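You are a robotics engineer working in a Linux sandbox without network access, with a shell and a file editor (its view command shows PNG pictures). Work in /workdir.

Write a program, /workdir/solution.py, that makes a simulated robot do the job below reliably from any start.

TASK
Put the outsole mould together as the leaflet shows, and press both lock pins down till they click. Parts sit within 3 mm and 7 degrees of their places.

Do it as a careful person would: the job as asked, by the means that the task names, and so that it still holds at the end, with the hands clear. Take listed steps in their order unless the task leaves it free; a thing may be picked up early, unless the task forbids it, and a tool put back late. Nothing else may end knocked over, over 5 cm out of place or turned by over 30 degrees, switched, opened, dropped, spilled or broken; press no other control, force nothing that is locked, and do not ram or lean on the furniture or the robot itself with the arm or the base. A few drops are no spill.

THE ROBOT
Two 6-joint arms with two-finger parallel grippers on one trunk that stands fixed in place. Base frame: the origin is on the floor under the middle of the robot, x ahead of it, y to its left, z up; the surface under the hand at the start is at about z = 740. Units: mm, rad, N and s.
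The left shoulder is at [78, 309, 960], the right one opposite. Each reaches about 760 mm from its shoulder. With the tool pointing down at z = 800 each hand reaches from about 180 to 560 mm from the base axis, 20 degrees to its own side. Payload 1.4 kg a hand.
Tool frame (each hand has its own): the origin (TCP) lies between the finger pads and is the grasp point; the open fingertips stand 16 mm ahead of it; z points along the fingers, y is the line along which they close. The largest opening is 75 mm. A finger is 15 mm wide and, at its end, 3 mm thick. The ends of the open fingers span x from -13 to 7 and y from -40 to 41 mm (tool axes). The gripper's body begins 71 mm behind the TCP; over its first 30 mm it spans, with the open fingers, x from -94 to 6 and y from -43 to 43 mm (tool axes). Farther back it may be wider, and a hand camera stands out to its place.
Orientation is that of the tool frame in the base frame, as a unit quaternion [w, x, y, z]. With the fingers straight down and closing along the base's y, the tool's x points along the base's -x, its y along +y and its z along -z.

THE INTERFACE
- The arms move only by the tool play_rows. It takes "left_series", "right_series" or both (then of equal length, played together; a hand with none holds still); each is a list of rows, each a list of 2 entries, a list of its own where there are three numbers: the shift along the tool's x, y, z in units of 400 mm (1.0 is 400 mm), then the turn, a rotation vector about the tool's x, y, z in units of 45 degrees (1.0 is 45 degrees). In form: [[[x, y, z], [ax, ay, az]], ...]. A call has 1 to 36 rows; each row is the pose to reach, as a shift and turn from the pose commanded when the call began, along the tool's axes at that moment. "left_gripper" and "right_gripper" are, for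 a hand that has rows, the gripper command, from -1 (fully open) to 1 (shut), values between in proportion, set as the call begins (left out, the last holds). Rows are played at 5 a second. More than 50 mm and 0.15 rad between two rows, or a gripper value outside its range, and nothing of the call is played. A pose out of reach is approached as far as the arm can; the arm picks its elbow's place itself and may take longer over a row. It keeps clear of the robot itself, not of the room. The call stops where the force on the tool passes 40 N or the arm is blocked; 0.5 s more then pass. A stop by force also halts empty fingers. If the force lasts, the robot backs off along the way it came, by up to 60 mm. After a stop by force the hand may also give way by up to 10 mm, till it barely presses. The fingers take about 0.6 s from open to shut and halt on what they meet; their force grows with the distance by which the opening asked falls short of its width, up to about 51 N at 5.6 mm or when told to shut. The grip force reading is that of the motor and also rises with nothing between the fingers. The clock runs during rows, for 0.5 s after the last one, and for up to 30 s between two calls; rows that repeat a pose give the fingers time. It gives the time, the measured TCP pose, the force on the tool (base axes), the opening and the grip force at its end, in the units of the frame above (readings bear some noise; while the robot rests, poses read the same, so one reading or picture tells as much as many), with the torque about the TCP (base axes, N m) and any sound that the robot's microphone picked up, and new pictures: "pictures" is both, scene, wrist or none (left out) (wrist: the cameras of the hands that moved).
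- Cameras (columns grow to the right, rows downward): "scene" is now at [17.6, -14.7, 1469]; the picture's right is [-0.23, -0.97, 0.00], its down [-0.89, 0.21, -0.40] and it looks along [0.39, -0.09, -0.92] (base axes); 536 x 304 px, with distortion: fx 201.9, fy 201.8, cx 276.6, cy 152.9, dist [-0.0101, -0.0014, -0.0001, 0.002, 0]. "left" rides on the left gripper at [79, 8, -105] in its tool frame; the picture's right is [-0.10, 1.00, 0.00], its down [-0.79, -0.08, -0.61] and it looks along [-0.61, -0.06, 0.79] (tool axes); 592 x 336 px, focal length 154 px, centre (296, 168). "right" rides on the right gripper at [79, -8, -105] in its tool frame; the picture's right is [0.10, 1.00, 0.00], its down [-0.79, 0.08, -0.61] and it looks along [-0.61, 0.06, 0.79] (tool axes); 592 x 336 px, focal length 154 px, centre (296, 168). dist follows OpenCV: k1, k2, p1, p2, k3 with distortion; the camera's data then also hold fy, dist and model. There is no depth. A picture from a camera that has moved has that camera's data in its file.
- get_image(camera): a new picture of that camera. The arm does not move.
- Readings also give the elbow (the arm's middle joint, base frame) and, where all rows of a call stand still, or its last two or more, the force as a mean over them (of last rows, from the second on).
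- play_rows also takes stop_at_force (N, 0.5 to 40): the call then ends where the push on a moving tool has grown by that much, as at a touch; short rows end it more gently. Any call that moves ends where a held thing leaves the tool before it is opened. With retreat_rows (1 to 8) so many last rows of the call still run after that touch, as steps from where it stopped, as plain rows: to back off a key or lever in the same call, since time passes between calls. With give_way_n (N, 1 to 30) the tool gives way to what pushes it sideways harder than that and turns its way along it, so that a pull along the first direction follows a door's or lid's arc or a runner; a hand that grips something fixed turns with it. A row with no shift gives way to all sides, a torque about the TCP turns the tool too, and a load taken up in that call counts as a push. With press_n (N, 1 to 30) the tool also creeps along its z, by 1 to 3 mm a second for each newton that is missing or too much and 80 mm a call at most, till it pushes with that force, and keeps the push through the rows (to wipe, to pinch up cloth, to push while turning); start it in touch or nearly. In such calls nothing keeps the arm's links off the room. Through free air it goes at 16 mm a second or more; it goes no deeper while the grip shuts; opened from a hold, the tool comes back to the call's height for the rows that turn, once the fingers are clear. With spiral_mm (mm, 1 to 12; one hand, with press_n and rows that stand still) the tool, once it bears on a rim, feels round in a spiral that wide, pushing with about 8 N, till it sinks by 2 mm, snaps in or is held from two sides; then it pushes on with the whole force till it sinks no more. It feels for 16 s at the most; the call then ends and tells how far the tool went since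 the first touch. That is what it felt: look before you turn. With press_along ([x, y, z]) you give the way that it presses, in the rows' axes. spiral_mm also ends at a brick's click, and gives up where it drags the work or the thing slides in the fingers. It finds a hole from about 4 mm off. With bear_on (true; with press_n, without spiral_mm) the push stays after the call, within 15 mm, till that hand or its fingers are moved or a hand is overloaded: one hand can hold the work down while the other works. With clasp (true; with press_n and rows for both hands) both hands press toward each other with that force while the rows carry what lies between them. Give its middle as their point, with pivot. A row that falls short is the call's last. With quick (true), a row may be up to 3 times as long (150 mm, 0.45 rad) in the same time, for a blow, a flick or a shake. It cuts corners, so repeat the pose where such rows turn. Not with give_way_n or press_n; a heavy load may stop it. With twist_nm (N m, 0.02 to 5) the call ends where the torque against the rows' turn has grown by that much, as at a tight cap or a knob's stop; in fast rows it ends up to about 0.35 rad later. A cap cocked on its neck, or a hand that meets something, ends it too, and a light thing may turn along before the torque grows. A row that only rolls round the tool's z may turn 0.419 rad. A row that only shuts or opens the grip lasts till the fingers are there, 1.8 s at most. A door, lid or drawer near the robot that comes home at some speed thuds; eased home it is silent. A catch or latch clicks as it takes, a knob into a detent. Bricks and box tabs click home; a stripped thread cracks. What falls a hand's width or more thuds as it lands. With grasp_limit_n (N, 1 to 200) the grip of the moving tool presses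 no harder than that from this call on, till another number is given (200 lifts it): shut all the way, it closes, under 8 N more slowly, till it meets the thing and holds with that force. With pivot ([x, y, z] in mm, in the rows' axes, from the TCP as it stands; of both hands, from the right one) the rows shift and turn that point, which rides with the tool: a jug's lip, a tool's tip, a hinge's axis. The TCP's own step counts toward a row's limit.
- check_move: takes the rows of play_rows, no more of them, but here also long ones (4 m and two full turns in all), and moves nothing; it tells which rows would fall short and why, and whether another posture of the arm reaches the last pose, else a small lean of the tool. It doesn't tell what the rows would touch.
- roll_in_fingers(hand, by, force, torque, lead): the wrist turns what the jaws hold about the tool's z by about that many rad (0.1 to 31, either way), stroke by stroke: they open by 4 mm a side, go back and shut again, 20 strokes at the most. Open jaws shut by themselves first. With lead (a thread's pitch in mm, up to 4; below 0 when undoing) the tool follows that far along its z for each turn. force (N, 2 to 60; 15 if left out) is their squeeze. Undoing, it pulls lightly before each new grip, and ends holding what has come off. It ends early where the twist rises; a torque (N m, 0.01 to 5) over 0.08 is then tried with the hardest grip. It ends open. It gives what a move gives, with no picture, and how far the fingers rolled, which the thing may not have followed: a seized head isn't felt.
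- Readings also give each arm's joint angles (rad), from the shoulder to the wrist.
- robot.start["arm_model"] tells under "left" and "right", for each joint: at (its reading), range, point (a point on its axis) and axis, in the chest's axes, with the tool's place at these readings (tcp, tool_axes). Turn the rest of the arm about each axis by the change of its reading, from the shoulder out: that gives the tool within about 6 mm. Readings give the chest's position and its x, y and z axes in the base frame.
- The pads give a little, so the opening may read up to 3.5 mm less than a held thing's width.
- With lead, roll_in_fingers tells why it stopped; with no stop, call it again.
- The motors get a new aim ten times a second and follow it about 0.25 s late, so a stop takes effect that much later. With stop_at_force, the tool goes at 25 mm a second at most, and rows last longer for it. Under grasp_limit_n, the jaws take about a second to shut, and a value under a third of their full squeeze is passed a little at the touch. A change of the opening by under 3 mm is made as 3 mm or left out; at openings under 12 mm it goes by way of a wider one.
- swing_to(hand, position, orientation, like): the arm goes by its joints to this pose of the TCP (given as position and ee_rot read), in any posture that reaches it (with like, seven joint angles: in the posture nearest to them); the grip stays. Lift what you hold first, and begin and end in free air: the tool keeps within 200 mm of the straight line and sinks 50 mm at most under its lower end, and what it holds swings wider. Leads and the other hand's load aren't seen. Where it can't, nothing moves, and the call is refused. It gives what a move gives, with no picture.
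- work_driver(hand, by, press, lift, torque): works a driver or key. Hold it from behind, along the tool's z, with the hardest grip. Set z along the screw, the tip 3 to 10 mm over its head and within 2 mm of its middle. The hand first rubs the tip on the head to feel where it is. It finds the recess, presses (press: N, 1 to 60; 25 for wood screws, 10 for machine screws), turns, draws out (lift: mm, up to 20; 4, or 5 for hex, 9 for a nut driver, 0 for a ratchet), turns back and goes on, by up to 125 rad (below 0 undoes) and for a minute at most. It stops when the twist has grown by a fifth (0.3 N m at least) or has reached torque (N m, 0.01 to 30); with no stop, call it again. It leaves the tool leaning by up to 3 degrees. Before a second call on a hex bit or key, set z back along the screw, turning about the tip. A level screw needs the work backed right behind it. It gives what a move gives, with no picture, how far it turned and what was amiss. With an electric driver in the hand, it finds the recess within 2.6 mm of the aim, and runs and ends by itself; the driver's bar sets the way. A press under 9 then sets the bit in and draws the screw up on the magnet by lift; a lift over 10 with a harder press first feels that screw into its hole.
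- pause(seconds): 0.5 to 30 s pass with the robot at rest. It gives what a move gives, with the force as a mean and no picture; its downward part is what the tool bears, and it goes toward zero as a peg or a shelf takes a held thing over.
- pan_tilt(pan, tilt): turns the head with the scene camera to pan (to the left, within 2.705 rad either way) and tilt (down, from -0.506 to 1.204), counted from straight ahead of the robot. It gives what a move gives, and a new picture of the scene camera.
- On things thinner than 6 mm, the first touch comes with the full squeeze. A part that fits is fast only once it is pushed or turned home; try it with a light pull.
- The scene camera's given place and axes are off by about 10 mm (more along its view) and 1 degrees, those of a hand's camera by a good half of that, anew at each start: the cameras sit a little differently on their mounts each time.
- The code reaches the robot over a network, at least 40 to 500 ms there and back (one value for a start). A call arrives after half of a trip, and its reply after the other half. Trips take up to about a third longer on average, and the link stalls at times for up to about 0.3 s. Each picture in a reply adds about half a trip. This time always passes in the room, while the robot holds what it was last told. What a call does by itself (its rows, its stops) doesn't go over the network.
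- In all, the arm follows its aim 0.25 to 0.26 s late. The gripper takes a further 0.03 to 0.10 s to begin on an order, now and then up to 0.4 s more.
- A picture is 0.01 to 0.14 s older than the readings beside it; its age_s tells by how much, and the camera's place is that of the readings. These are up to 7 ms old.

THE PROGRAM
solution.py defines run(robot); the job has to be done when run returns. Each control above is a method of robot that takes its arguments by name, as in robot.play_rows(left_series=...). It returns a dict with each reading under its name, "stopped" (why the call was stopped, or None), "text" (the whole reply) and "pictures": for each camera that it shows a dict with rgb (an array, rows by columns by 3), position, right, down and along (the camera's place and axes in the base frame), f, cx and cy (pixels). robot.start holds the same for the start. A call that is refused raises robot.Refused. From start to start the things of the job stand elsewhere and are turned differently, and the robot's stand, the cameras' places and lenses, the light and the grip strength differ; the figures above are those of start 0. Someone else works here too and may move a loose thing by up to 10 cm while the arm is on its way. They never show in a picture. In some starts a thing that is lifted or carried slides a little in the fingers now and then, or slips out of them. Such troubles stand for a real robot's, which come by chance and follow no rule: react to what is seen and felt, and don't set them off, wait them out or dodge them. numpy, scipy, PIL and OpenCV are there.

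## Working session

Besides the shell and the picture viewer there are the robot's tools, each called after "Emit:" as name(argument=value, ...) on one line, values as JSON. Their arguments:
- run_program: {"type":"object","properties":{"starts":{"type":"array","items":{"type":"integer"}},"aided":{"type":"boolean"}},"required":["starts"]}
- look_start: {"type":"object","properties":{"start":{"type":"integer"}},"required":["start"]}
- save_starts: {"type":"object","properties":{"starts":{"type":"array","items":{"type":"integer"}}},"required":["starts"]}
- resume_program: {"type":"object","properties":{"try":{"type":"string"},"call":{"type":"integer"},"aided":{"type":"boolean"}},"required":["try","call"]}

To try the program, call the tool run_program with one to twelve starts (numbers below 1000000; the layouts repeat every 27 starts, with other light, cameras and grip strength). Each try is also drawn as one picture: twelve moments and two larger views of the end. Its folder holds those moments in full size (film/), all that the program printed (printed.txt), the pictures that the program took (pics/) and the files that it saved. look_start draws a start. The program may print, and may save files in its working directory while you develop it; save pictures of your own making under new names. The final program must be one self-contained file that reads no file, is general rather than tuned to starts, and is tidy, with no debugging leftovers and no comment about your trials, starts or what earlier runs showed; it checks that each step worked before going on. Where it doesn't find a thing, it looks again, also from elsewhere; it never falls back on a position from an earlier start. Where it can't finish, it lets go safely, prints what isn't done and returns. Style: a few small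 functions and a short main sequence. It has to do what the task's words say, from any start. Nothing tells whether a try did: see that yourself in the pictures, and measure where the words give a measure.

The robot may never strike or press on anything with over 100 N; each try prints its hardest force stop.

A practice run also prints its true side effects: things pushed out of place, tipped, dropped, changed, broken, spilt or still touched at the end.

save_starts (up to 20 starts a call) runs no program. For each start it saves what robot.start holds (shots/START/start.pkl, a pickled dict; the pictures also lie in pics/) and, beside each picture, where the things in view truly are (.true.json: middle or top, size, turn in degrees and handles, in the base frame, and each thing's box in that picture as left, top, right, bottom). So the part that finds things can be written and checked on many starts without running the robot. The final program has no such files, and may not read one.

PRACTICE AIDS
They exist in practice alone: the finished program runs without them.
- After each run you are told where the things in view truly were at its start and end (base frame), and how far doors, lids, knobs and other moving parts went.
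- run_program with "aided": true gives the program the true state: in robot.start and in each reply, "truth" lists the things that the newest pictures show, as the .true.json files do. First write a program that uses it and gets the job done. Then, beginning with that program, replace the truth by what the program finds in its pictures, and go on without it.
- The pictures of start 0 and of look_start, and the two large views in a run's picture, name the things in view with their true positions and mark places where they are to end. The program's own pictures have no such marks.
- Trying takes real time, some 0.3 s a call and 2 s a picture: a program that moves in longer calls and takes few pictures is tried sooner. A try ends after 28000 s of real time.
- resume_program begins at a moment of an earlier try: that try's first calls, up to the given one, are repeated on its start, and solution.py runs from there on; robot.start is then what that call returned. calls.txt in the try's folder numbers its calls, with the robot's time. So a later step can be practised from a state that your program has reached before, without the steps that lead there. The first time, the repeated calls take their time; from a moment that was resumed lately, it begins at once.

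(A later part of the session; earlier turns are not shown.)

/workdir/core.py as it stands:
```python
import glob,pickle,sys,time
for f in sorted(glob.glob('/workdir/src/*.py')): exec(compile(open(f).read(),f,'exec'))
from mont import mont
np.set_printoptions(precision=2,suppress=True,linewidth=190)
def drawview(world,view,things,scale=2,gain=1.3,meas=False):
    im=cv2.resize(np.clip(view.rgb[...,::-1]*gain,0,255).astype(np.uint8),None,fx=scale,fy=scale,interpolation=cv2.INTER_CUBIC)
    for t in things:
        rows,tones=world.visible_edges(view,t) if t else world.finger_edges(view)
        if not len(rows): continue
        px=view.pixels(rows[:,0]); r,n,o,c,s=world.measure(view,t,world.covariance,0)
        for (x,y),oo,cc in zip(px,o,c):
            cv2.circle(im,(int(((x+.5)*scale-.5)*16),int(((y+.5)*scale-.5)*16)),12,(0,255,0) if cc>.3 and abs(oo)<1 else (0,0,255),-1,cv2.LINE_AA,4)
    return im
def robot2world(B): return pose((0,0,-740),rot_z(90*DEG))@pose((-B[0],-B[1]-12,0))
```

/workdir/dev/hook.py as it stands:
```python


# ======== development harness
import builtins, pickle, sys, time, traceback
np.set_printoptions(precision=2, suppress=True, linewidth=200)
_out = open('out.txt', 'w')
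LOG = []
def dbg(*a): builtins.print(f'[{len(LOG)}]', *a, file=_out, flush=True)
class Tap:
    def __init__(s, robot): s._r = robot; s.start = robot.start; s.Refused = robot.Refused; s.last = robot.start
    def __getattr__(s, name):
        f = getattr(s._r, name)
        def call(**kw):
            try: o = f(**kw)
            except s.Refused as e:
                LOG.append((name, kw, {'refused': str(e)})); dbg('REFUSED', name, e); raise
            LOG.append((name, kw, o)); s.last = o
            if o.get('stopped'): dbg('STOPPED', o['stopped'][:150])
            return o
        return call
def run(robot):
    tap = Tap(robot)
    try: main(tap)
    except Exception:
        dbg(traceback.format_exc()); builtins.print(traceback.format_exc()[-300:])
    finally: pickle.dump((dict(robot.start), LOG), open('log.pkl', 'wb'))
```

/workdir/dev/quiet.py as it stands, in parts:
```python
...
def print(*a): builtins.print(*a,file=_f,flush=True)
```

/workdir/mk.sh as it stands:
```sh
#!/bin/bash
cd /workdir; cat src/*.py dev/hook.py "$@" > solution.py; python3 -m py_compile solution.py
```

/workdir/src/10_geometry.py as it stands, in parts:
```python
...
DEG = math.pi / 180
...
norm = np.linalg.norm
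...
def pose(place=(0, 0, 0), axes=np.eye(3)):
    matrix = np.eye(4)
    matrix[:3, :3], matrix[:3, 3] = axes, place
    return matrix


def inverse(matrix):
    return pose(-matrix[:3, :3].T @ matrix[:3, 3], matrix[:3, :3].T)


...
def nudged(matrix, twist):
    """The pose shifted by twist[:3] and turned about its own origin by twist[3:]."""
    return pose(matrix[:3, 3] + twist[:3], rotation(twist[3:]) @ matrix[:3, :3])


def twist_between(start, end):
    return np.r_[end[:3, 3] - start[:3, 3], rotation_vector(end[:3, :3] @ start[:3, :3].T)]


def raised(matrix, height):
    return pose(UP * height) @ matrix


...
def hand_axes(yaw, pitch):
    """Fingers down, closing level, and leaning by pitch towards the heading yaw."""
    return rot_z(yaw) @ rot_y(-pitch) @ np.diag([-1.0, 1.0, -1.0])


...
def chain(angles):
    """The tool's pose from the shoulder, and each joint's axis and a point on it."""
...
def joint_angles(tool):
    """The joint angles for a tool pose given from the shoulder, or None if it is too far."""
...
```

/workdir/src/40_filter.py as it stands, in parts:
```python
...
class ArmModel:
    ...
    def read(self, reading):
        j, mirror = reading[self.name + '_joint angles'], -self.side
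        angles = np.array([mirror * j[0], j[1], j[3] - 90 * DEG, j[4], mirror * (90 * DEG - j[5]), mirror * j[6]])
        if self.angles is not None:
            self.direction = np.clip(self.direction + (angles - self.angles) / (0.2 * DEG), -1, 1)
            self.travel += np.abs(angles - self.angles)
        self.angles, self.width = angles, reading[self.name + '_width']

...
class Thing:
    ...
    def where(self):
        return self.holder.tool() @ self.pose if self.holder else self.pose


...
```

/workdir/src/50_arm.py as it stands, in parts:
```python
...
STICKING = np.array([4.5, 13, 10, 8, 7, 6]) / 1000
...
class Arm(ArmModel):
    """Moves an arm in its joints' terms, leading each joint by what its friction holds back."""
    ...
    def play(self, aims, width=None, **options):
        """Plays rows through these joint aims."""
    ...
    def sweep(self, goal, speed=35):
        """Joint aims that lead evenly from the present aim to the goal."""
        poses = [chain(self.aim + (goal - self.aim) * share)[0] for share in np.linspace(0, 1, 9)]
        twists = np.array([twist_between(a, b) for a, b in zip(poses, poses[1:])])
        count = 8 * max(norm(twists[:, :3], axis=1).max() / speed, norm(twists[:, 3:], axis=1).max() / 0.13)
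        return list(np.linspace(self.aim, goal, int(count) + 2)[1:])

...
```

```bash
cd /workdir; ls start0 start0/pics shots shots/0 shots/0/pics; cat runs/011_start8/out.txt | head -50; cat dev/base1.py
```

```text
shots:
0
1
10
11
12
13
14
15
16
17
18
19
2
27
28
29
3
30
34
4
5
54
6
7
8
9

shots/0:
pics
start.pkl

shots/0/pics:
000_left.json
000_left.png
000_left.true.json
000_right.json
000_right.png
000_right.true.json
000_scene.json
000_scene.png
000_scene.true.json

start0:
pics

start0/pics:
000_left.json
000_left.png
000_right.json
000_right.png
000_scene.json
000_scene.png
[1] swing 1.2 [ -3.29  17.91 -20.26  -4.06  -3.8  -10.35]  0.0, 1.178, 1.15, 1.567, 0.143]|right_elbow: [249.0, -201.0, 1140.3]|chest position: [-0.0, -0.2, 959.9]|chest axes: [[1.0, 0.0, 0.0], [0.0, 1.0, 0.0], [0.0, 0.0, 1.0]]|head pan, tilt: [-0.08, 0.979]
[5]  |[-0.1  0.2  0.7] 0.2 |[ 1.8 -0.3  1.1] 0.3 |[1.  0.9 0.1] 0.3 |[-2.3 -2.1  0.4] 0.6 [[-2, -11, -6, 1, -7, -8], [0, 11, 2, 4, 7, 6]]
[9]  |[1.2 1.5 3.1] 0.5 |[1.2 0.4 0.2] 0.4 |[1.2 0.4 0.2] 0.4 |[ 0.7  1.  -0.6] 0.3 [[-4, -17, -5, -7, -1, -5], [0, 11, -3, -2, 7, 5]]
[13]  |[1.5 1.3 1.6] 0.1 |[-1.7 -0.  -0.3] 0.2 |[-0.5 -0.3 -1.2] 0.1 |[-0.7 -0.4 -1.5] 0.3 [[-4, -17, -17, -6, -1, -5], [4, 16, 2, 10, 7, 5]]
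[17]  |[-1.1 -2.  -0.9] 0.5 |[1.3 1.8 2.1] 0.6 |[-2.4 -1.5 -1. ] 0.3 |[-3.7 -1.5 -3.3] 0.9 [[-1, -22, 0, -6, -1, -4], [0, 13, 14, 6, 7, 0]]
[21]  |[ 2.4  1.3 -0.3] 0.3 |[-0.1 -0.  -1.6] 0.2 |[-0.7 -0.3 -0.5] 0.0 |[ 0.7 -0.1  1.1] 0.1 [[-1, -14, -7, -3, -1, -4], [0, 14, 9, 8, 7, 0]]
[25]  |[ 0.5  0.4 -0.7] 0.2 |[1.2 0.8 1. ] 0.2 |[0.2 0.3 1.7] 0.4 |[-0.2  0.6  1. ] 0.2 [[-1, -19, -8, -1, -1, -4], [0, 14, 4, 6, 7, 0]]
[29]  |[-0.6 -0.1 -0.7] 0.3 |[-1.3 -0.5 -4.4] 0.3 |[0.5 1.4 2.9] 0.1 |[1.  0.7 3.2] 0.1 [[-1, -22, -7, 2, -1, -4], [0, 16, 1, 5, 7, 0]]
[33]  |[ 0.4 -0.1 -1.7] 0.3 |[-0.   0.7 -0.6] 0.1 |[-0.4  0.2 -0.5] 0.2 |[-1.1 -0.8 -2.1] 0.6 [[0, -16, -7, -11, -1, -2], [1, 14, 13, 5, 7, 3]]
[37]  |[1.  0.9 1. ] 0.2 |[ 0.2 -0.5  0.3] 0.0 |[-1.2 -1.2 -3. ] 0.3 |[-1.1 -1.2  0.1] 0.3 [[-3, -14, -14, -7, -1, -2], [0, 13, 15, 8, 7, 3]]
[41]  |[0.8 0.5 0.5] 0.1 |[ 0.8  0.9 -0.5] 0.6 |[0.7 0.8 0.9] 0.5 |[ 0.5 -0.4  0.4] 0.3 [[-3, -22, -3, -14, -6, -2], [0, 9, 16, -7, 4, 3]]
[42] swing 55.5 [  5.33 -17.    -6.61  -4.99  -4.76   9.44] 0.0, 1.225, 0.499, 1.749, 0.258]|right_elbow: [254.2, -195.9, 1132.0]|chest position: [-0.0, -0.2, 959.9]|chest axes: [[1.0, 0.0, 0.0], [0.0, 1.0, 0.0], [0.0, 0.0, 1.0]]|head pan, tilt: [-0.08, 0.979]
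[46]  |[-1.4  0.3 -1. ] 0.4 |[-2.9 -1.3 -1.8] 0.9 |[-0.8 -0.1 -0.7] 0.4 |[0.9 1.  0.5] 0.4 [[-3, -20, -12, -6, -3, -2], [5, 14, 16, 8, 2, 5]]
[50]  |[ 0.7 -0.2 -0.1] 0.2 |[1.2 2.1 5. ] 0.4 |[1.6 0.3 0.8] 0.4 |[-0.8  0.8 -3.1] 0.3 [[1, -19, -8, -4, -3, -2], [3, 14, 1, 3, 2, 7]]
[54]  |[-0.8 -0.2 -3. ] 0.4 |[-0.2  0.2 -0.2] 0.2 |[ 0.2 -0.2  0.9] 0.1 |[-1.9 -0.7 -2.1] 0.5 [[1, -13, -9, 0, -3, -3], [3, 16, -2, 12, 2, 7]]
[58]  |[0.8 0.7 1.3] 0.3 |[-0.4 -0.7 -0.8] 0.2 |[-0.7 -0.3 -1.3] 0.1 |[-1.1 -0.6 -1.9] 0.3 [[0, -15, -4, -12, -7, -3], [4, 15, 9, 12, 1, 6]]
[62]  |[4.4 2.2 5.2] 0.9 |[-2.3 -0.3 -4.3] 0.3 |[-1.7 -0.6 -3.3] 0.3 |[ 0.6 -0.6  1.4] 0.2 [[2, -13, -5, -8, -3, -3], [2, 14, 10, 1, 1, 6]]
[66]  |[ 1.  -1.7  0.1] 0.4 |[0.7 1.  3.6] 0.4 |[ 1.9 -0.5  1.8] 0.4 |[1.6 0.3 1.8] 0.4 [[-2, -17, -9, -2, -3, -3], [-1, 11, 1, 0, 4, 6]]
[70]  |[-1.3  1.4  0.8] 0.4 |[-1.2 -0.3 -0.1] 0.3 |[-0.  -0.6 -2.8] 0.3 |[-0.6  1.7  1.6] 0.4 [[0, -14, -9, 5, -5, -6], [4, 10, -5, 7, 4, 7]]
[74]  |[-0.5 -0.4 -3.9] 0.1 |[-0.8 -0.6 -1.2] 0.1 |[ 0.9 -0.3  2.9] 0.3 |[1.  1.8 3.4] 0.5 [[-3, -17, -15, -6, -1, -5], [4, 10, 7, 10, 6, 4]]
[78]  |[-0.8 -1.1 -2.2] 0.3 |[-0.2  0.8  1.4] 0.1 |[ 1.  -0.9  1.1] 0.3 |[-0.2  0.9 -0.1] 0.3 [[-2, -17, -6, 3, -2, -6], [2, 10, 0, 2, 4, 4]]
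[82]  |[-0.  -0.3 -3.8] 0.3 |[ 0.9  0.5 -0. ] 0.2 |[0.9 0.3 2.8] 0.3 |[0.3 1.5 1.2] 0.3 [[-1, -19, -9, -6, -2, -3], [2, 15, -1, -1, 6, 1]]
[83] swing 110.5 [ -7.53 -16.65  10.07   3.16   9.62 -10.8 ] 03, 0.773, 1.717, -0.883]|right_elbow: [147.0, -270.1, 1213.9]|chest position: [-0.0, -0.2, 959.9]|chest axes: [[1.0, -0.0001, 0.0], [0.0001, 1.0, 0.0], [0.0, 0.0, 1.0]]|head pan, tilt: [-0.08, 0.979]
[87]  |[-4.1 -2.5 -2.7] 0.9 |[1.5 0.9 1.5] 0.3 |[-2.2 -0.7 -0.2] 0.5 |[-1.3 -0.3 -1.4] 0.5 [[-2, -14, -5, -3, -6, -5], [3, 13, 5, 3, 5, 9]]
[91]  |[0.8 0.  0.7] 0.3 |[-1.  -0.3 -1.2] 0.5 |[-0.4 -0.1 -0.8] 0.2 |[-0.4 -0.1 -0.8] 0.2 [[-2, -9, -4, -3, -6, -6], [3, 16, 5, 2, 5, 7]]
[95]  |[1.3 0.8 0.8] 0.4 |[ 0.6 -0.8 -0.5] 0.3 |[ 0.9 -0.   2. ] 0.6 |[-0.   0.   0.9] 0.3 [[-2, -15, -8, -6, -6, -5], [1, 5, 9, 0, 5, 2]]
[99]  |[ 0.8 -0.3 -1.1] 0.2 |[ 0.8 -0.2  1.1] 0.2 |[-1.4 -0.  -0.6] 0.2 |[ 0.6 -1.1 -0.5] 0.2 [[-5, -14, -6, -7, -6, -5], [-2, 11, 5, 0, 4, 1]]
[103]  |[-0.8  0.6  0.2] 0.1 |[-1.2 -0.2 -2.1] 0.7 |[0.3 0.3 0.4] 0.2 |[-0.3 -0.3  0.4] 0.2 [[-5, -6, -3, -4, -6, -6], [3, 7, 3, 1, 4, 3]]
[107]  |[-0.4  0.6 -0.3] 0.2 |[0.7 0.1 0.7] 0.3 |[ 1.2 -0.3  0.6] 0.4 |[0.4 0.4 0.2] 0.2 [[-2, -11, -3, -4, -6, -7], [3, 5, 3, 0, 3, 4]]
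[111]  |[1.3 0.  1.2] 0.2 |[-0.3 -0.  -0.2] 0.1 |[-1.  -0.3 -1.1] 0.3 |[-0.7 -0.2 -0.7] 0.3 [[-1, -12, -6, -4, -6, -7], [5, 10, 5, 2, 3, 4]]
[115]  |[ 0.3 -0.1 -0.5] 0.3 |[ 0.6 -0.8  0.7] 0.3 |[ 0.8 -0.1  0.7] 0.1 |[ 0.2 -0.  -0.6] 0.3 [[-2, -9, -8, -7, -6, -7], [0, 6, 7, 3, 4, 4]]
[119]  |[-0.5  0.8  0.9] 0.2 |[-0.5  0.3 -0.9] 0.1 |[ 0.9 -0.2  0.5] 0.3 |[-0.9 -1.6  0.7] 0.4 [[-2, -10, -8, -7, -4, -7], [0, 6, 4, 5, 5, 4]]
[123]  |[-1.2 -1.5 -0.6] 0.3 |[1.  0.7 0.8] 0.2 |[-0.9 -0.4 -0.8] 0.2 |[-1.2 -0.5 -0.2] 0.2 [[-5, -9, -5, -5, -4, -7], [0, 7, 7, 3, 4, 4]]
[124] {'stopped': None, 'text': 'every row is in reach', 'every row is in reach': '', 'pictures': {}}
[125] {'stopped': None, 'text': 'every row is in reach', 'every row is in reach': '', 'pictures': {}}
import numpy as np, cv2, pickle, math
from scipy.spatial.transform import Rotation as Rot
np.set_printoptions(precision=1, suppress=True, linewidth=170)
def quatR(q): return Rot.from_quat([q[1],q[2],q[3],q[0]]).as_matrix()
def rv(v): return cv2.Rodrigues(np.asarray(v,float))[0]
def vr(R): return Rot.from_matrix(R).as_rotvec()
def Rx(a): c,s=math.cos(a),math.sin(a); return np.array([[1,0,0],[0,c,-s],[0,s,c]])
def Ry(a): c,s=math.cos(a),math.sin(a); return np.array([[c,0,s],[0,1,0],[-s,0,c]])
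def Rz(a): c,s=math.cos(a),math.sin(a); return np.array([[c,-s,0],[s,c,0],[0,0,1]])
DOWN=np.diag([-1.,1,-1]); D=np.pi/180
def down(yaw=0,pitch=0,roll=0): return Rz(yaw*D)@Ry(-pitch*D)@Rx(roll*D)@DOWN
R0=np.array([[0,0,1],[0,1,0],[-1,0,0.]])
SIDE={'left':1,'right':-1}
LO=np.array([-2.5,-1.535,-1.535,-1.535,-1.535,-2.059]); HI=np.array([2.5,2.059,1.483,1.535,1.535,2.059])
def canon(h,j):
    m=-SIDE[h]; return np.array([m*j[0],j[1],j[3]-np.pi/2,j[4],-m*(j[5]-np.pi/2),m*j[6]])
def fk(h,q,full=False):
    p=np.array([60,300.*SIDE[h],960]); R=np.eye(3); A=[];P=[]
    for a,rot,k,link in zip(q,(Rz,Ry,Ry,Ry,Rz,Rx),(2,1,1,1,2,0),([20,0,0],[0,0,264],[245,0,60],[74,0,0],[35.3,0,0],[131,0,-44])):
        A.append(R[:,k]);P.append(p); R=R@rot(a); p=p+R@link
    if full:
        A=np.array(A);P=np.array(P); return p,R@R0,np.vstack([np.cross(A,p-P).T,A.T]),P
    return p,R@R0
def ik(h,p,R,margin=0.02):
    w=p-R@[44,0,166.3]-[60,300.*SIDE[h],960]
    q1=math.atan2(w[1],w[0]); M=Rz(-q1)@R@R0.T
    q5=math.asin(np.clip(M[1,0],-1,1)); phi=math.atan2(-M[2,0],M[0,0]); q6=math.atan2(-M[1,2],M[1,1])
    r=math.hypot(w[0],w[1])-20-74*math.cos(phi); z=w[2]+74*math.sin(phi)
    b=math.hypot(245,60); c=(r*r+z*z-264**2-b*b)/(2*264*b)
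    if abs(c)>1: return None
    e=math.acos(c); q2=math.atan2(r,z)-math.atan2(b*math.sin(e),264+b*c); q3=e-math.atan2(245,60)
    q=np.array([q1,q2,q3,phi-q2-q3,q5,q6])
    return q if (q>LO+margin).all() and (q<HI-margin).all() and e>0.25 else None
LOG=[]
class Arm:
    def __init__(s,robot,h):
        s.r=robot; s.h=h; s.take(robot.start); s.cp=s.p.copy(); s.cR=s.R.copy(); s.cq=ik(h,s.cp,s.cR)
    def take(s,o):
        s.o=o; s.p=np.array(o[s.h+'_position'],float); s.R=quatR(o[s.h+'_ee_rot']); s.q=canon(s.h,o[s.h+'_joint angles'])
    def play(s,poses,grip=None,pic=None,tag='',quiet=False,**kw):
        while len(poses)>36: s.play(poses[:36],grip,quiet=True); poses=poses[36:]
        rows=[[list(s.cR.T@(p-s.cp)/400),list(vr(s.cR.T@R)/(np.pi/4))] for p,R in poses]
        a={s.h+'_series':rows}
        if grip is not None: a[s.h+'_gripper']=grip
        if pic: a['pictures']=pic
        o=s.r.play_rows(**a,**kw); s.take(o); s.cp,s.cR=poses[-1]; s.cq=ik(s.h,s.cp,s.cR,0)
        o['tag']=tag; o['hand']=s.h; o['cmd']=(s.cp.copy(),s.cR.copy()); o['cq']=s.cq; LOG.append(o)
        if not quiet: print(tag,s.h,'t',o['t'],'cmd',s.cp,'err',s.p-s.cp,'dq',None if s.cq is None else (s.q-s.cq)*1e3,'F',o[s.h+'_wrist_force'],'w',o[s.h+'_width'],o['stopped'])
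        return o
    def goq(s,q,hold=0,step=30,astep=0.12,**kw):
        for n in range(1,200):
            P=[fk(s.h,s.cq+(q-s.cq)*k/n) for k in range(n+1)]
            if all(np.linalg.norm(a[0]-b[0])<step and np.linalg.norm(vr(a[1].T@b[1]))<astep for a,b in zip(P,P[1:])): break
        return s.play(P[1:]+P[-1:]*hold,**kw)
    def goj(s,p,R,**kw):
        q=ik(s.h,np.array(p,float),R)
        if q is None: print('unreachable',p,kw.get('tag')); return None
        return s.goq(q,**kw)
    def go(s,p=None,R=None,step=30,astep=0.12,hold=0,**kw):
        p=s.cp if p is None else np.array(p,float); R=s.cR if R is None else R
        d=p-s.cp; w=vr(s.cR.T@R)
        n=int(max(1,math.ceil(np.linalg.norm(d)/step),math.ceil(np.linalg.norm(w)/astep)))
        P=[(s.cp+d*k/n,s.cR@rv(w*k/n)) for k in range(1,n+1)]
        if any(ik(s.h,*x) is None for x in P): print('unreachable line',p,kw.get('tag')); return None
        return s.play(P+P[-1:]*hold,**kw)
def save(robot):
    pickle.dump([dict(robot.start)]+LOG,open('log.pkl','wb'))

def run(robot):
    try: main(robot)
    finally:
        save(robot); import sys; sys.stdout=sys.__stdout__
import builtins
```

View /workdir/start0/pics/000_scene.png

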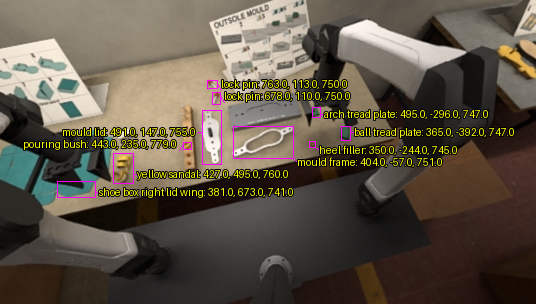

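```bash
cd /workdir && python3 -c "
import json
d=json.load(open('shots/0/pics/000_scene.true.json'))
print(type(d))
for t in (d if isinstance(d,list) else d['things']): print(t)
" | cut -c1-260; ls runs/010_start8 runs/010_start8/pics | head -30; ls v | tail -30; cat t6.py | head -60
```

```text
<class 'dict'>
{'name': 'heel tread plate', 'centre': [619.0, -313.0, 752.0], 'size': [45.0, 44.0, 24.0], 'yaw': -77.0, 'tilt': 0, 'foot_top_z': [740.0, 764.0]}
{'name': 'arch tread plate', 'centre': [495.0, -296.0, 747.0], 'size': [37.0, 50.0, 14.0], 'yaw': 5.0, 'tilt': 0, 'foot_top_z': [740.0, 754.0], 'box': [312, 107, 320, 117]}
{'name': 'ball tread plate', 'centre': [365.0, -392.0, 747.0], 'size': [34.0, 59.0, 14.0], 'yaw': -114.0, 'tilt': 0, 'foot_top_z': [740.0, 754.0], 'box': [341, 126, 350, 140]}
{'name': 'toe tread plate', 'centre': [539.0, -408.0, 747.0], 'size': [33.0, 58.0, 14.0], 'yaw': -25.0, 'tilt': 0, 'foot_top_z': [740.0, 754.0]}
{'name': 'heel filler', 'centre': [350.0, -244.0, 745.0], 'size': [24.0, 24.0, 10.0], 'yaw': -94.0, 'tilt': 0, 'foot_top_z': [740.0, 750.0], 'box': [309, 141, 315, 147]}
{'name': 'mould frame', 'centre': [404.0, -57.0, 751.0], 'size': [264.0, 75.0, 22.0], 'yaw': -77.0, 'tilt': 0, 'foot_top_z': [740.0, 762.0], 'box': [233, 126, 293, 158]}
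{'name': 'mould lid', 'centre': [491.0, 147.0, 755.0], 'size': [264.0, 75.0, 30.0], 'yaw': 2.0, 'tilt': 0, 'foot_top_z': [740.0, 770.0], 'box': [202, 110, 221, 164]}
{'name': 'guide pin', 'centre': [617.0, 235.0, 782.0], 'size': [10.0, 10.0, 56.0], 'yaw': -90.0, 'tilt': 0, 'foot_top_z': [754.0, 810.0]}
{'name': 'air vent', 'centre': [403.0, 235.0, 776.0], 'size': [13.0, 13.0, 20.0], 'yaw': -90.0, 'tilt': 0, 'foot_top_z': [767.0, 786.0]}
{'name': 'guide pin', 'centre': [577.0, 235.0, 782.0], 'size': [10.0, 10.0, 56.0], 'yaw': -90.0, 'tilt': 0, 'foot_top_z': [754.0, 810.0]}
{'name': 'air vent', 'centre': [369.0, 235.0, 776.0], 'size': [13.0, 13.0, 20.0], 'yaw': -90.0, 'tilt': 0, 'foot_top_z': [767.0, 786.0]}
{'name': 'pouring bush', 'centre': [443.0, 235.0, 779.0], 'size': [24.0, 24.0, 26.0], 'yaw': -90.0, 'tilt': 0, 'foot_top_z': [767.0, 792.0], 'box': [183, 142, 191, 149]}
{'name': 'lock pin', 'centre': [763.0, 113.0, 750.0], 'size': [20.0, 20.0, 60.0], 'yaw': -56.0, 'tilt': 90, 'foot_top_z': [738.0, 762.0], 'box': [207, 80, 217, 88]}
{'name': 'lock pin', 'centre': [678.0, 110.0, 750.0], 'size': [20.0, 20.0, 60.0], 'yaw': -117.0, 'tilt': 90, 'foot_top_z': [736.0, 764.0], 'box': [212, 92, 220, 104]}
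{'name': 'yellow sandal', 'centre': [427.0, 495.0, 760.0], 'size': [122.0, 48.0, 39.0], 'yaw': -5.0, 'tilt': 0, 'foot_top_z': [740.0, 779.0], 'box': [113, 153, 133, 183]}
{'name': 'shoe box right lid wing', 'centre': [381.0, 673.0, 741.0], 'handles': [[367.0, 662.0, 741.0]], 'moves': 'turns', 'axis': [0.0, 1.0, 0.0], 'pivot': [400.0, 676.0, 741.0], 'now': 0.0, 'shut_open': [90.0, 0.0], 'box': [57, 181, 95, 197]}
runs/010_start8:
calls.txt
film
film.png
log.pkl
out.txt
pics
printed.txt
solution.py

runs/010_start8/pics:
000_left.json
000_left.png
000_right.json
000_right.png
000_scene.json
000_scene.png
004_scene.json
004_scene.png
005_left.json
005_left.png
006_left.json
006_left.png
008_left.json
008_left.png
009_left.json
009_left.png
011_left.json
011_left.png
012_left.json
a.png
b.png
base_ortho.npy
basefit.pkl
c.png
cal1.pkl
cal2.pkl
fingdata.pkl
from core import *
import json
NAMES={'heel tread plate':'heel','arch tread plate':'arch','ball tread plate':'ball','toe tread plate':'toe','size stamp':'stamp','heel filler':'filler','mould frame':'frame','mould lid':'lid','guide pin':'guide pin','air vent':'vent','pouring bush':'bush','lock pin':'lock pin'}
def basecal(s,h,run='010'):
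    L=pickle.load(open(f'runs/{run}_start{s}/log.pkl','rb')); B=L[-1].get('B',(450,0))
    a=ArmModel(h,L[0]); a.stand=robot2world(B)@a.shoulder; W=World([a]); W.doubt((a,'stand'),np.array([3,3,2,.003,.003,.003]),True); V=[]
    for o in L[1:]:
        if o.get('hand')!=h: continue
        a.read(o)
        if o.get('pictures'): V.append((o,a.direction.copy()))
    order=V[2:4]+V[4:]+V[:2] if run=='010' else V; good=0; G=[]
    for n,(o,d) in enumerate(order):
        a.read(o); a.direction=d; W.age(a); v=View(a,o['pictures'][h])
        if n==0: W.find_fingers(v)
        elif n<8: W.observe(v,[None])
        g=W.find_base(v,50) if good<3 else W.observe(v,[W.base])[0]
        good+=g>.6; G.append(g)
    return W,a,V,B,L
def view_of(W,a,od):
    o,d=od; a.read(o); a.direction=d; W.age(a); return View(a,o['pictures'][a.name])
def ortho(v,M,z,w,h,res):
    u,t=np.meshgrid((np.arange(int(w*res))+.5)/res-w/2,-((np.arange(int(h*res))+.5)/res-h/2))
    P=moved(M,np.stack([u,t,np.full_like(u,z)],-1)); return np.clip(sampled(v.rgb,v.pixels(P))[...,::-1]*150/np.exp(v.arm.table_light),0,255).astype(np.uint8)
def overlay(im,loops,res):
    h,w=im.shape[:2]
    for lp in loops:
        for x,y in lp: cv2.circle(im,(int((x*res+w/2-.5)*16),int((h/2-y*res-.5)*16)),16,(0,0,255),-1,cv2.LINE_AA,4)
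    return im
def truth(L,B):
    T={}
    for o in L:
        for t in o.get('truth') or []:
            if t['name'] in NAMES: T[(t['name'],tuple(np.round(np.array(t['centre'][:2])/15)) if t['name'] in('guide pin','air vent','lock pin') else 0)]=t
    return [(NAMES[t['name']],robot2world(B)@pose([*t['centre'][:2],t['foot_top_z'][0]],rot_z(t['yaw']*DEG)),t) for t in T.values()]
if __name__=='__main__':
    ims={k:[] for k in('heel','arch','ball','toe')}
    for s in (0,3,8,10,13):
        W,a,V,B,L=basecal(s,'right')
        for n,M,t in truth(L,B):
            if n not in ims: continue
            for od in V:
                if od[0]['tag']==t['name']:
                    v=view_of(W,a,od); W.observe(v,[W.base])
                    r=v.search(SHAPES[n],pose(M[:3,3]),15,np.arange(0,360,6)*DEG)
                    th=W.add(n,r[0][1],np.array([2,2,.01,0,0,.1])); g=W.observe(v,[th]); 
                    other=max(x[0] for x in r if abs(wrapped(heading(x[1])-heading(r[0][1])))>.6)
                    print(s,n,round(r[0][0],2),round(other,2),np.round(g,2),(inverse(M)@th.pose)[:3,3],round(wrapped(heading(th.pose)-heading(M))/DEG,1))
                    p=SHAPES[n][0]; ims[n].append(overlay(ortho(v,th.pose,14,62,72,6),[p.outline]+p.holes,6))
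    mont([i for k in ims for i in (ims[k]+[ims[k][0]*0]*5)[:5]],'v/a.png',5)
```

View /workdir/runs/010_start8/film.png

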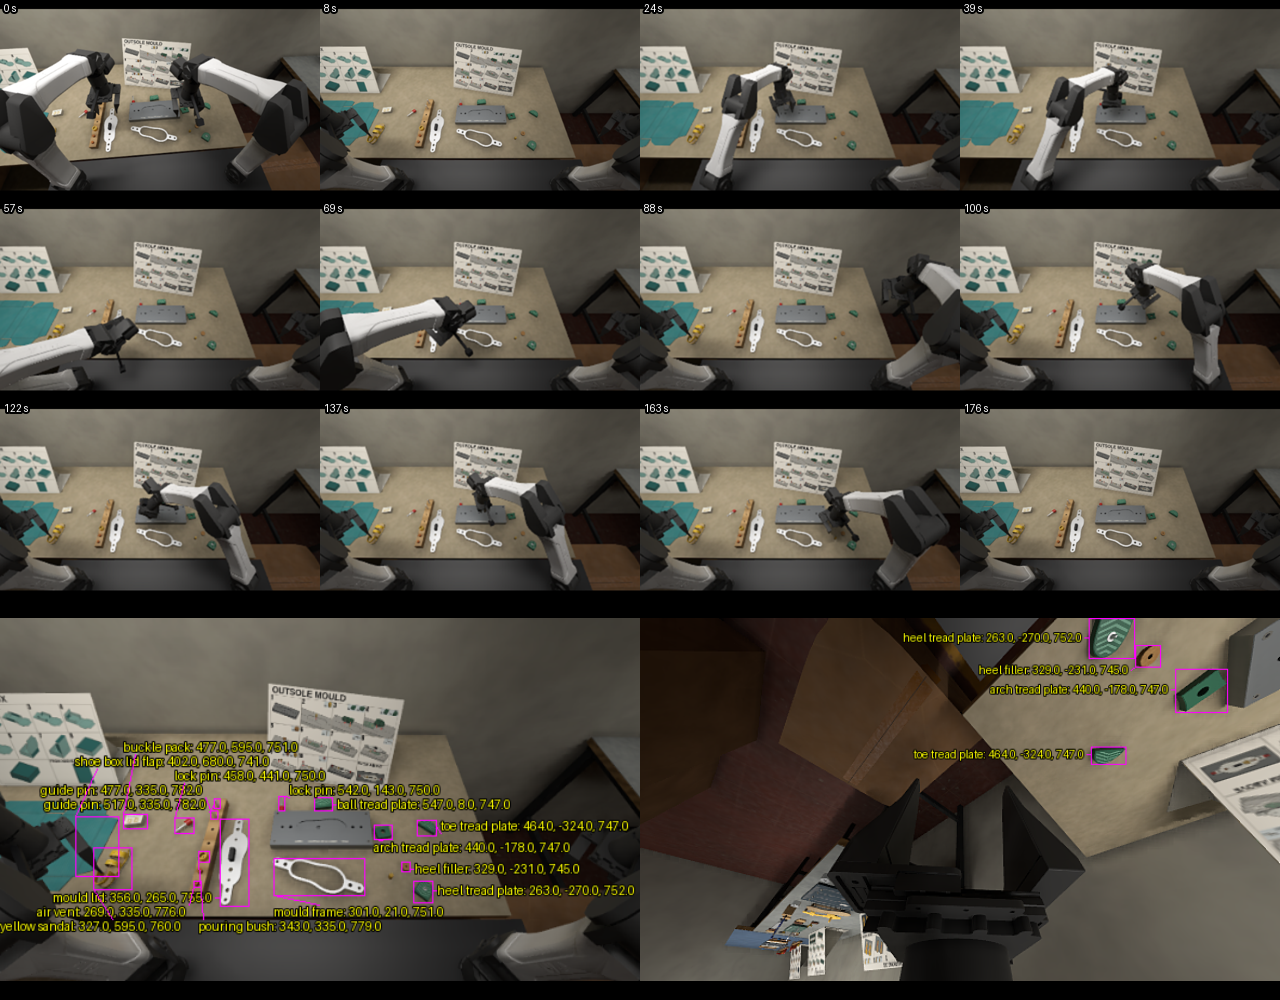

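```bash
cd /workdir && cat mont.py; python3 - <<'E'
import pickle,json,glob
import numpy as np
for s in range(20):
    T={}
    for c in ('scene','left','right'):
        d=json.load(open(f'shots/{s}/pics/000_{c}.true.json'))
        for t in d['things']:
            T[(t['name'],tuple(t['centre']))]=t
    b=[t for t in T.values() if t['name']=='pouring bush']
    if not b: print(s,'no bush',[t['name'] for t in T.values()]); continue
    bx,by=b[0]['centre'][0]+107,b[0]['centre'][1]-323
    print(s,(bx,by),' '.join(f"{t['name'].split()[0] if 'plate' in t['name'] else t['name'].split()[-1]}({-(t['centre'][1]-by):.0f},{t['centre'][0]-bx:.0f},{(t['yaw']+90+180)%360-180:.0f})" for t in T.values() if 'yaw' in t and t['name'] not in ('guide pin','air vent','pouring bush')))
E
```

```text
import sys, cv2, numpy as np
def mont(files, out, cols=2, scale=1.0, crop=None, label=True):
    ims=[]
    for f in files:
        im=cv2.imread(f) if isinstance(f,str) else f
        if crop: im=im[crop[1]:crop[3],crop[0]:crop[2]]
        im=cv2.resize(im,None,fx=scale,fy=scale,interpolation=cv2.INTER_CUBIC)
        if label and isinstance(f,str): cv2.putText(im,f[-34:],(3,12),0,0.45,(0,255,255),1)
        ims.append(im)
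    h=max(i.shape[0] for i in ims); w=max(i.shape[1] for i in ims)
    rows=(len(ims)+cols-1)//cols
    M=np.zeros((rows*h,cols*w,3),np.uint8)
    for k,i in enumerate(ims):
        M[k//cols*h:k//cols*h+i.shape[0],k%cols*w:k%cols*w+i.shape[1]]=i
    cv2.imwrite(out,M)
if __name__=='__main__':
    out=sys.argv[1]; cols=int(sys.argv[2]); scale=float(sys.argv[3]); a=sys.argv[4:]
    crop=None
    if ',' in a[0]: crop=[int(x) for x in a[0].split(',')]; a=a[1:]
    mont(a,out,cols,scale,crop)
0 (550.0, -88.0) heel(225,69,13) arch(208,-55,95) ball(304,-185,-24) toe(320,-11,65) filler(156,-200,-4) frame(-31,-146,13) lid(-235,-59,92) pin(-201,213,34) pin(-198,128,-27) sandal(-583,-123,85)
1 (550.0, -88.0) heel(434,-67,-73) arch(258,120,-117) ball(229,-98,20) toe(299,29,-51) filler(350,-53,23) frame(-31,-112,-7) lid(-235,-48,90) pin(-398,-208,-99) pin(-370,-132,-44)
2 (500.0, 112.0) heel(350,-173,178) arch(326,-75,15) ball(336,15,-158) toe(213,-11,-43) stamp(186,95,-121) filler(308,109,83) frame(112,-123,169) lid(-236,-22,91) pin(-134,-226,-134) pin(-168,50,148) leaflet(63,231,0)
3 (600.0, -88.0) heel(379,-112,-170) arch(282,-203,-80) ball(236,-102,92) toe(299,17,-104) stamp(163,-83,167) filler(222,-26,-54) frame(-1,-116,-2) lid(-199,-60,92) pin(-117,-207,-161) pin(-411,96,-62) sandal(-583,-123,85)
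4 (550.0, -88.0) heel(269,-135,-79) arch(416,-142,-17) ball(295,-52,159) toe(-0,94,-115) stamp(368,-153,-81) filler(347,-215,24) frame(-35,-167,39) lid(-228,-75,87) pin(-364,-42,157) pin(-273,221,134) sandal(-583,-123,85)
5 (500.0, 62.0) heel(214,54,13) arch(201,-121,47) ball(260,191,21) toe(284,-124,7) filler(348,8,95) frame(5,-132,24) lid(-226,-41,82) pin(-420,-98,-168) pin(-326,133,36) sandal(-583,-123,85)
6 (550.0, -38.0) heel(323,104,-94) arch(274,-154,127) ball(380,-106,18) toe(194,37,127) filler(181,-203,59) frame(67,-105,-7) lid(-197,-64,90) pin(-399,-152,-88) pin(-263,108,84) sandal(-583,-123,85)
7 (450.0, 12.0) heel(296,219,120) arch(236,70,129) ball(240,-191,-142) toe(363,-14,-149) stamp(225,-26,-114) filler(260,-119,90) frame(-7,-160,156) lid(-228,-75,92) pin(-442,-44,-6) pin(-406,103,33) leaflet(-44,204,4)
8 (450.0, 12.0) heel(282,-187,-131) arch(190,-10,101) ball(4,97,-83) toe(336,14,50) stamp(196,-150,146) filler(243,-121,-31) frame(-9,-149,-18) lid(-253,-94,92) pin(-429,8,-43) pin(-131,92,8) sandal(-583,-123,85)
9 (550.0, 12.0) heel(328,-51,-29) arch(315,76,64) ball(225,48,-115) toe(227,-124,-81) filler(181,-197,-69) frame(2,-143,0) lid(-209,-47,95) pin(-90,-73,98) pin(-298,-226,-130) sandal(-583,-123,85)
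10 (550.0, 12.0) heel(297,-197,119) arch(381,-144,100) ball(286,-70,-43) toe(272,105,68) filler(194,-123,-158) frame(27,-138,-150) lid(-211,-89,69) pin(-391,33,-3) pin(-398,-108,-10) sandal(-583,-123,85)
11 (550.0, 62.0) heel(257,164,61) arch(327,-181,136) ball(331,-56,114) toe(234,21,69) filler(435,-128,-17) frame(110,-124,21) lid(-251,-33,92) pin(-447,-186,-85) pin(-172,19,0) sandal(-583,-123,85)
12 (550.0, 112.0) heel(295,95,-169) arch(274,3,69) ball(71,92,165) toe(280,-77,-82) stamp(373,20,70) filler(401,80,-8) frame(55,-107,-175) lid(-194,-14,79) pin(-11,-210,-20) pin(-165,-200,-168) sandal(-583,-123,85)
13 (450.0, 62.0) heel(329,151,81) arch(215,20,125) ball(236,-57,117) toe(390,137,5) stamp(435,-30,33) filler(292,83,-57) frame(2,-146,-18) lid(-442,-14,-101) pin(-448,-204,-77) pin(-278,157,108)
14 (550.0, 62.0) heel(337,-172,131) arch(183,-90,-66) ball(249,-23,-75) toe(417,67,5) stamp(294,-80,-78) filler(-67,112,164) frame(-20,-126,-10) lid(-244,-24,93) pin(-324,183,24) pin(-377,-104,39) sandal(-583,-123,85)
15 (550.0, -38.0) heel(243,156,124) arch(18,95,45) ball(232,72,1) toe(195,-30,46) stamp(181,-105,-95) filler(98,-104,-131) frame(80,-182,-179) lid(-179,-62,112) pin(-366,0,-152) pin(-375,-200,160) sandal(-583,-123,85)
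16 (450.0, -88.0) heel(249,102,140) arch(280,-112,-98) ball(426,26,76) toe(358,-165,29) filler(194,-80,98) frame(8,-173,10) lid(-215,-154,-98) pin(-380,-144,-3) pin(-133,123,93)
17 (500.0, -38.0) heel(262,-120,-24) arch(333,-195,-70) ball(333,-6,-87) toe(361,81,8) stamp(411,-120,35) filler(166,-97,96) frame(-13,-121,169) lid(-208,-41,-92) pin(-176,-228,-175)
18 (450.0, -38.0) heel(52,-221,50) arch(279,-13,38) ball(415,-26,-78) toe(-99,82,-161) stamp(83,104,-170) filler(196,80,-156) frame(105,-113,7) lid(-203,-14,85) pin(-165,-217,-29) pin(-413,84,-18) leaflet(81,248,0)
19 (550.0, 62.0) arch(235,75,-86) ball(34,-100,128) toe(315,38,120) stamp(329,-88,38) filler(181,-194,-64) frame(-11,-199,4) lid(-218,-71,90) pin(-99,-107,179) pin(-291,-163,-17)
```

```bash
cd /workdir && cat > dev/e2.py <<'E'
def main(robot):
    A=Arm(robot,'right'); A.stand=A.shoulder; rng=np.random.default_rng(1)
    def quat(R): q=Rotation.from_matrix(R).as_quat(); return [q[3],*q[:3]]
    ST=np.array([6,20,20,14,10,11])/1000
    for p,yaw,pitch in [((430,-100,850),20,0),((560,-50,850),10,35),((300,-280,830),70,-10)]:
        T=pose(p,hand_axes(yaw*DEG,pitch*DEG)); q=joint_angles(inverse(A.shoulder)@T)
        o=robot.swing_to(hand='right',position=list(p),orientation=quat(T[:3,:3])); A.read(o); A.aim=q
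        for k,(nrow,up) in enumerate([(4,10),(8,10),(6,20)]):
            G=nudged(T,np.r_[rng.normal(0,1.5,2),0,0,0,0]); g=joint_angles(inverse(A.shoulder)@G); s=''
            rate=joint_angles(inverse(A.shoulder)@raised(G,-1))-g; way=np.where(rate>-1e-5,1,-1)
            lead=way*STICKING
            for it in range(4):
                back=g+lead-rate*up-way*2*ST
                A.play(A.sweep(back,12)+[back]+list(np.linspace(back,g+lead,nrow+1)[1:])+[g+lead])
                e=twist_between(A.shoulder@chain(A.angles)[0],G); s+=f' |{np.round(e[:3],1)} {norm(e[3:])/DEG:.2f}'
                lead=lead+g-A.angles
            dbg(s,np.round(lead*1e3).astype(int).tolist(),np.round(rate*1e3,1))
            s=''
            for d in (5,10,20):
                G2=raised(G,-d); g2=joint_angles(inverse(A.shoulder)@G2)
                A.play(list(np.linspace(A.aim,g2+lead,4)[1:]))
                e=twist_between(A.shoulder@chain(A.angles)[0],G2); s+=f' |{np.round(e[:3],1)} {norm(e[3:])/DEG:.2f}'
            o=robot.pause(seconds=3); A.read(o)
            e=twist_between(A.shoulder@chain(A.angles)[0],G2); s+=f' pause |{np.round(e[:3],1)} {norm(e[3:])/DEG:.2f}'
            dbg('   down',s)
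E
./mk.sh dev/e2.py
```

```text
(no output)
```

Emit:
run_program(starts=[8])

```text
start 8: the program ran to its end; ended at 188 s after 75 calls; force stops 0; side effects: none; picture: runs/012_start8/film.png
truly, at the start (base frame, mm): heel tread plate middle [263.0, -270.0, 752.0], turned 139.0 degrees; arch tread plate middle [440.0, -178.0, 747.0], turned 11.0 degrees; ball tread plate middle [547.0, 8.0, 747.0], turned -173.0 degrees; toe tread plate middle [464.0, -324.0, 747.0], turned -40.0 degrees; size stamp middle [300.0, -184.0, 750.0], turned 56.0 degrees; heel filler middle [329.0, -231.0, 745.0], turned -121.0 degrees; mould frame middle [301.0, 21.0, 751.0], turned -108.0 degrees; mould lid middle [356.0, 265.0, 755.0], turned 2.0 degrees; guide pin middle [517.0, 335.0, 782.0], turned -90.0 degrees; air vent middle [303.0, 335.0, 776.0], turned -90.0 degrees; guide pin middle [477.0, 335.0, 782.0], turned -90.0 degrees; air vent middle [269.0, 335.0, 776.0], turned -90.0 degrees; pouring bush middle [343.0, 335.0, 779.0], turned -90.0 degrees; lock pin middle [458.0, 441.0, 750.0], turned -133.0 degrees; lock pin middle [542.0, 143.0, 750.0], turned -82.0 degrees; yellow sandal middle [327.0, 595.0, 760.0], turned -5.0 degrees
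truly, at the end (base frame, mm): heel tread plate middle [263.0, -270.0, 752.0], turned 139.0 degrees; arch tread plate middle [440.0, -178.0, 747.0], turned 11.0 degrees; ball tread plate middle [547.0, 8.0, 747.0], turned -173.0 degrees; toe tread plate middle [464.0, -324.0, 747.0], turned -40.0 degrees; size stamp middle [300.0, -184.0, 750.0], turned 56.0 degrees; heel filler middle [329.0, -231.0, 745.0], turned -121.0 degrees; mould frame middle [301.0, 21.0, 751.0], turned -108.0 degrees; mould lid middle [356.0, 265.0, 755.0], turned 2.0 degrees; air vent middle [303.0, 335.0, 776.0], turned -90.0 degrees; air vent middle [269.0, 335.0, 776.0], turned -90.0 degrees; pouring bush middle [343.0, 335.0, 779.0], turned -90.0 degrees; lock pin middle [458.0, 441.0, 750.0], turned -133.0 degrees; lock pin middle [542.0, 143.0, 750.0], turned -82.0 degrees; yellow sandal middle [327.0, 595.0, 760.0], turned -5.0 degrees
```

```bash
cd /workdir && cut -c1-220 runs/012_start8/out.txt
```

```text
[5]  |[ 1.1 -0.6  0.9] 0.28 |[ 1.1  0.2 -0.6] 0.26 |[-1.   0.1  0.1] 0.16 |[0.5 0.2 0.4] 0.11 [3, 22, -9, 4, 7, 5] [ 0.   0.9  2.5 -3.3  0.   0. ]
[9]    down  |[0.4 0.2 0.5] 0.38 |[-0.3 -0.2 -0. ] 0.27 |[-0.5 -1.3  0.6] 0.20 pause |[-0.1 -1.1  1.3] 0.25
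[13]  |[0.6 0.1 0.9] 0.20 |[ 0.5 -0.2  1.7] 0.20 |[-1.2 -0.5 -2.8] 0.70 |[1.  0.  0.5] 0.25 [2, 19, -2, 1, 7, 4] [ 0.   0.9  2.4 -3.3  0.   0. ]
[17]    down  |[1.1 0.1 0.7] 0.50 |[ 0.2 -0.4  0.5] 0.34 |[ 0.1 -0.6  0.8] 0.33 pause |[ 0.5 -0.4  0.7] 0.44
[21]  |[ 1.3 -0.3  0.4] 0.12 |[ 0.  -0.1 -0.8] 0.20 |[-0.3 -0.7  1.3] 0.18 |[0.7 0.7 0.7] 0.46 [1, 10, 8, -10, 9, 5] [ 0.   0.9  2.5 -3.3  0.   0. ]
[25]    down  |[-0.7 -0.3  0.8] 0.28 |[ 0.3 -0.8 -0.4] 0.23 |[-1.4 -0.7 -1.4] 0.43 pause |[-1.4 -0.7 -1.4] 0.43
[30]  |[ 2.2 -1.2  1.6] 0.25 |[-1.2  1.7 -0. ] 0.21 |[ 0.7 -0.4 -3.1] 0.20 |[-0.3  0.3  3.4] 0.27 [4, 16, -3, 1, 7, 6] [ 0.   1.1  2.  -3.2  0.   0. ]
[34]    down  |[ 0.9 -0.3  0.2] 0.46 |[ 0.2 -2.  -2. ] 0.28 |[ 0.5 -1.8 -2. ] 0.33 pause |[ 0.5 -1.8 -2. ] 0.33
[38]  |[ 1.3 -1.   0.8] 0.43 |[ 0.8  0.8 -0. ] 0.03 |[-1.5 -0.  -0.8] 0.16 |[ 1.6 -1.2  1.4] 0.20 [1, 15, 1, -4, 6, 4] [ 0.   1.1  2.  -3.2  0.   0. ]
[42]    down  |[ 0.1 -0.8 -2.2] 0.36 |[-1.6 -0.8 -1.4] 0.54 |[ 0.2  0.2 -0.2] 0.40 pause |[ 0.2  0.2 -0.2] 0.40
[46]  |[ 1.  -0.2  0.4] 0.32 |[ 1.4  0.2 -0. ] 0.21 |[-0.4 -1.  -0.4] 0.32 |[-0.5  0.7  0.3] 0.11 [3, 18, 0, -4, 5, 5] [ 0.   1.1  2.  -3.2  0.   0. ]
[50]    down  |[-0.6 -0.7 -0.8] 0.17 |[-0.6 -0.7  0.1] 0.14 |[ 0.2 -0.3 -0.2] 0.14 pause |[-0.  -0.4  0.7] 0.14
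[55]  |[1.6 0.2 1.2] 0.30 |[ 0.1 -0.1  0.4] 0.19 |[ 0.7 -1.   0.7] 0.37 |[-0.9  0.8 -0.9] 0.47 [4, 12, 5, -5, 4, 8] [ 0.   2.6  1.6 -4.2  0.   0. ]
[59]    down  |[ 1.6 -0.1  2. ] 0.53 |[ 0.2 -1.1  0.3] 0.40 |[ 1.4 -1.   1. ] 0.46 pause |[ 1.4 -1.   1. ] 0.44
[63]  |[ 2.1 -0.1  2.1] 0.39 |[0.4 0.1 0.4] 0.28 |[-1.5 -0.3 -1.2] 0.31 |[ 2.1  1.1 -0.1] 0.18 [5, 16, 0, -6, 5, 8] [ 0.   2.5  1.6 -4.2  0.   0. ]
[67]    down  |[2.1 0.4 1. ] 0.58 |[-1.  -0.9 -0.7] 0.32 |[-1.6 -1.1 -0.4] 0.32 pause |[-1.  -0.9 -0.1] 0.30
[71]  |[ 2.4 -0.   1.1] 0.41 |[-1.  0.  0.] 0.22 |[1.1 0.7 1.4] 0.28 |[-0.3  0.1 -2.3] 0.12 [6, 14, 6, -12, 5, 8] [ 0.   2.5  1.6 -4.2  0.   0. ]
[75]    down  |[-0.6 -0.   0.7] 0.18 |[-0.5 -0.5  0.7] 0.23 |[-0.1 -0.3 -0. ] 0.14 pause |[-0.3 -0.5  0.6] 0.20
```

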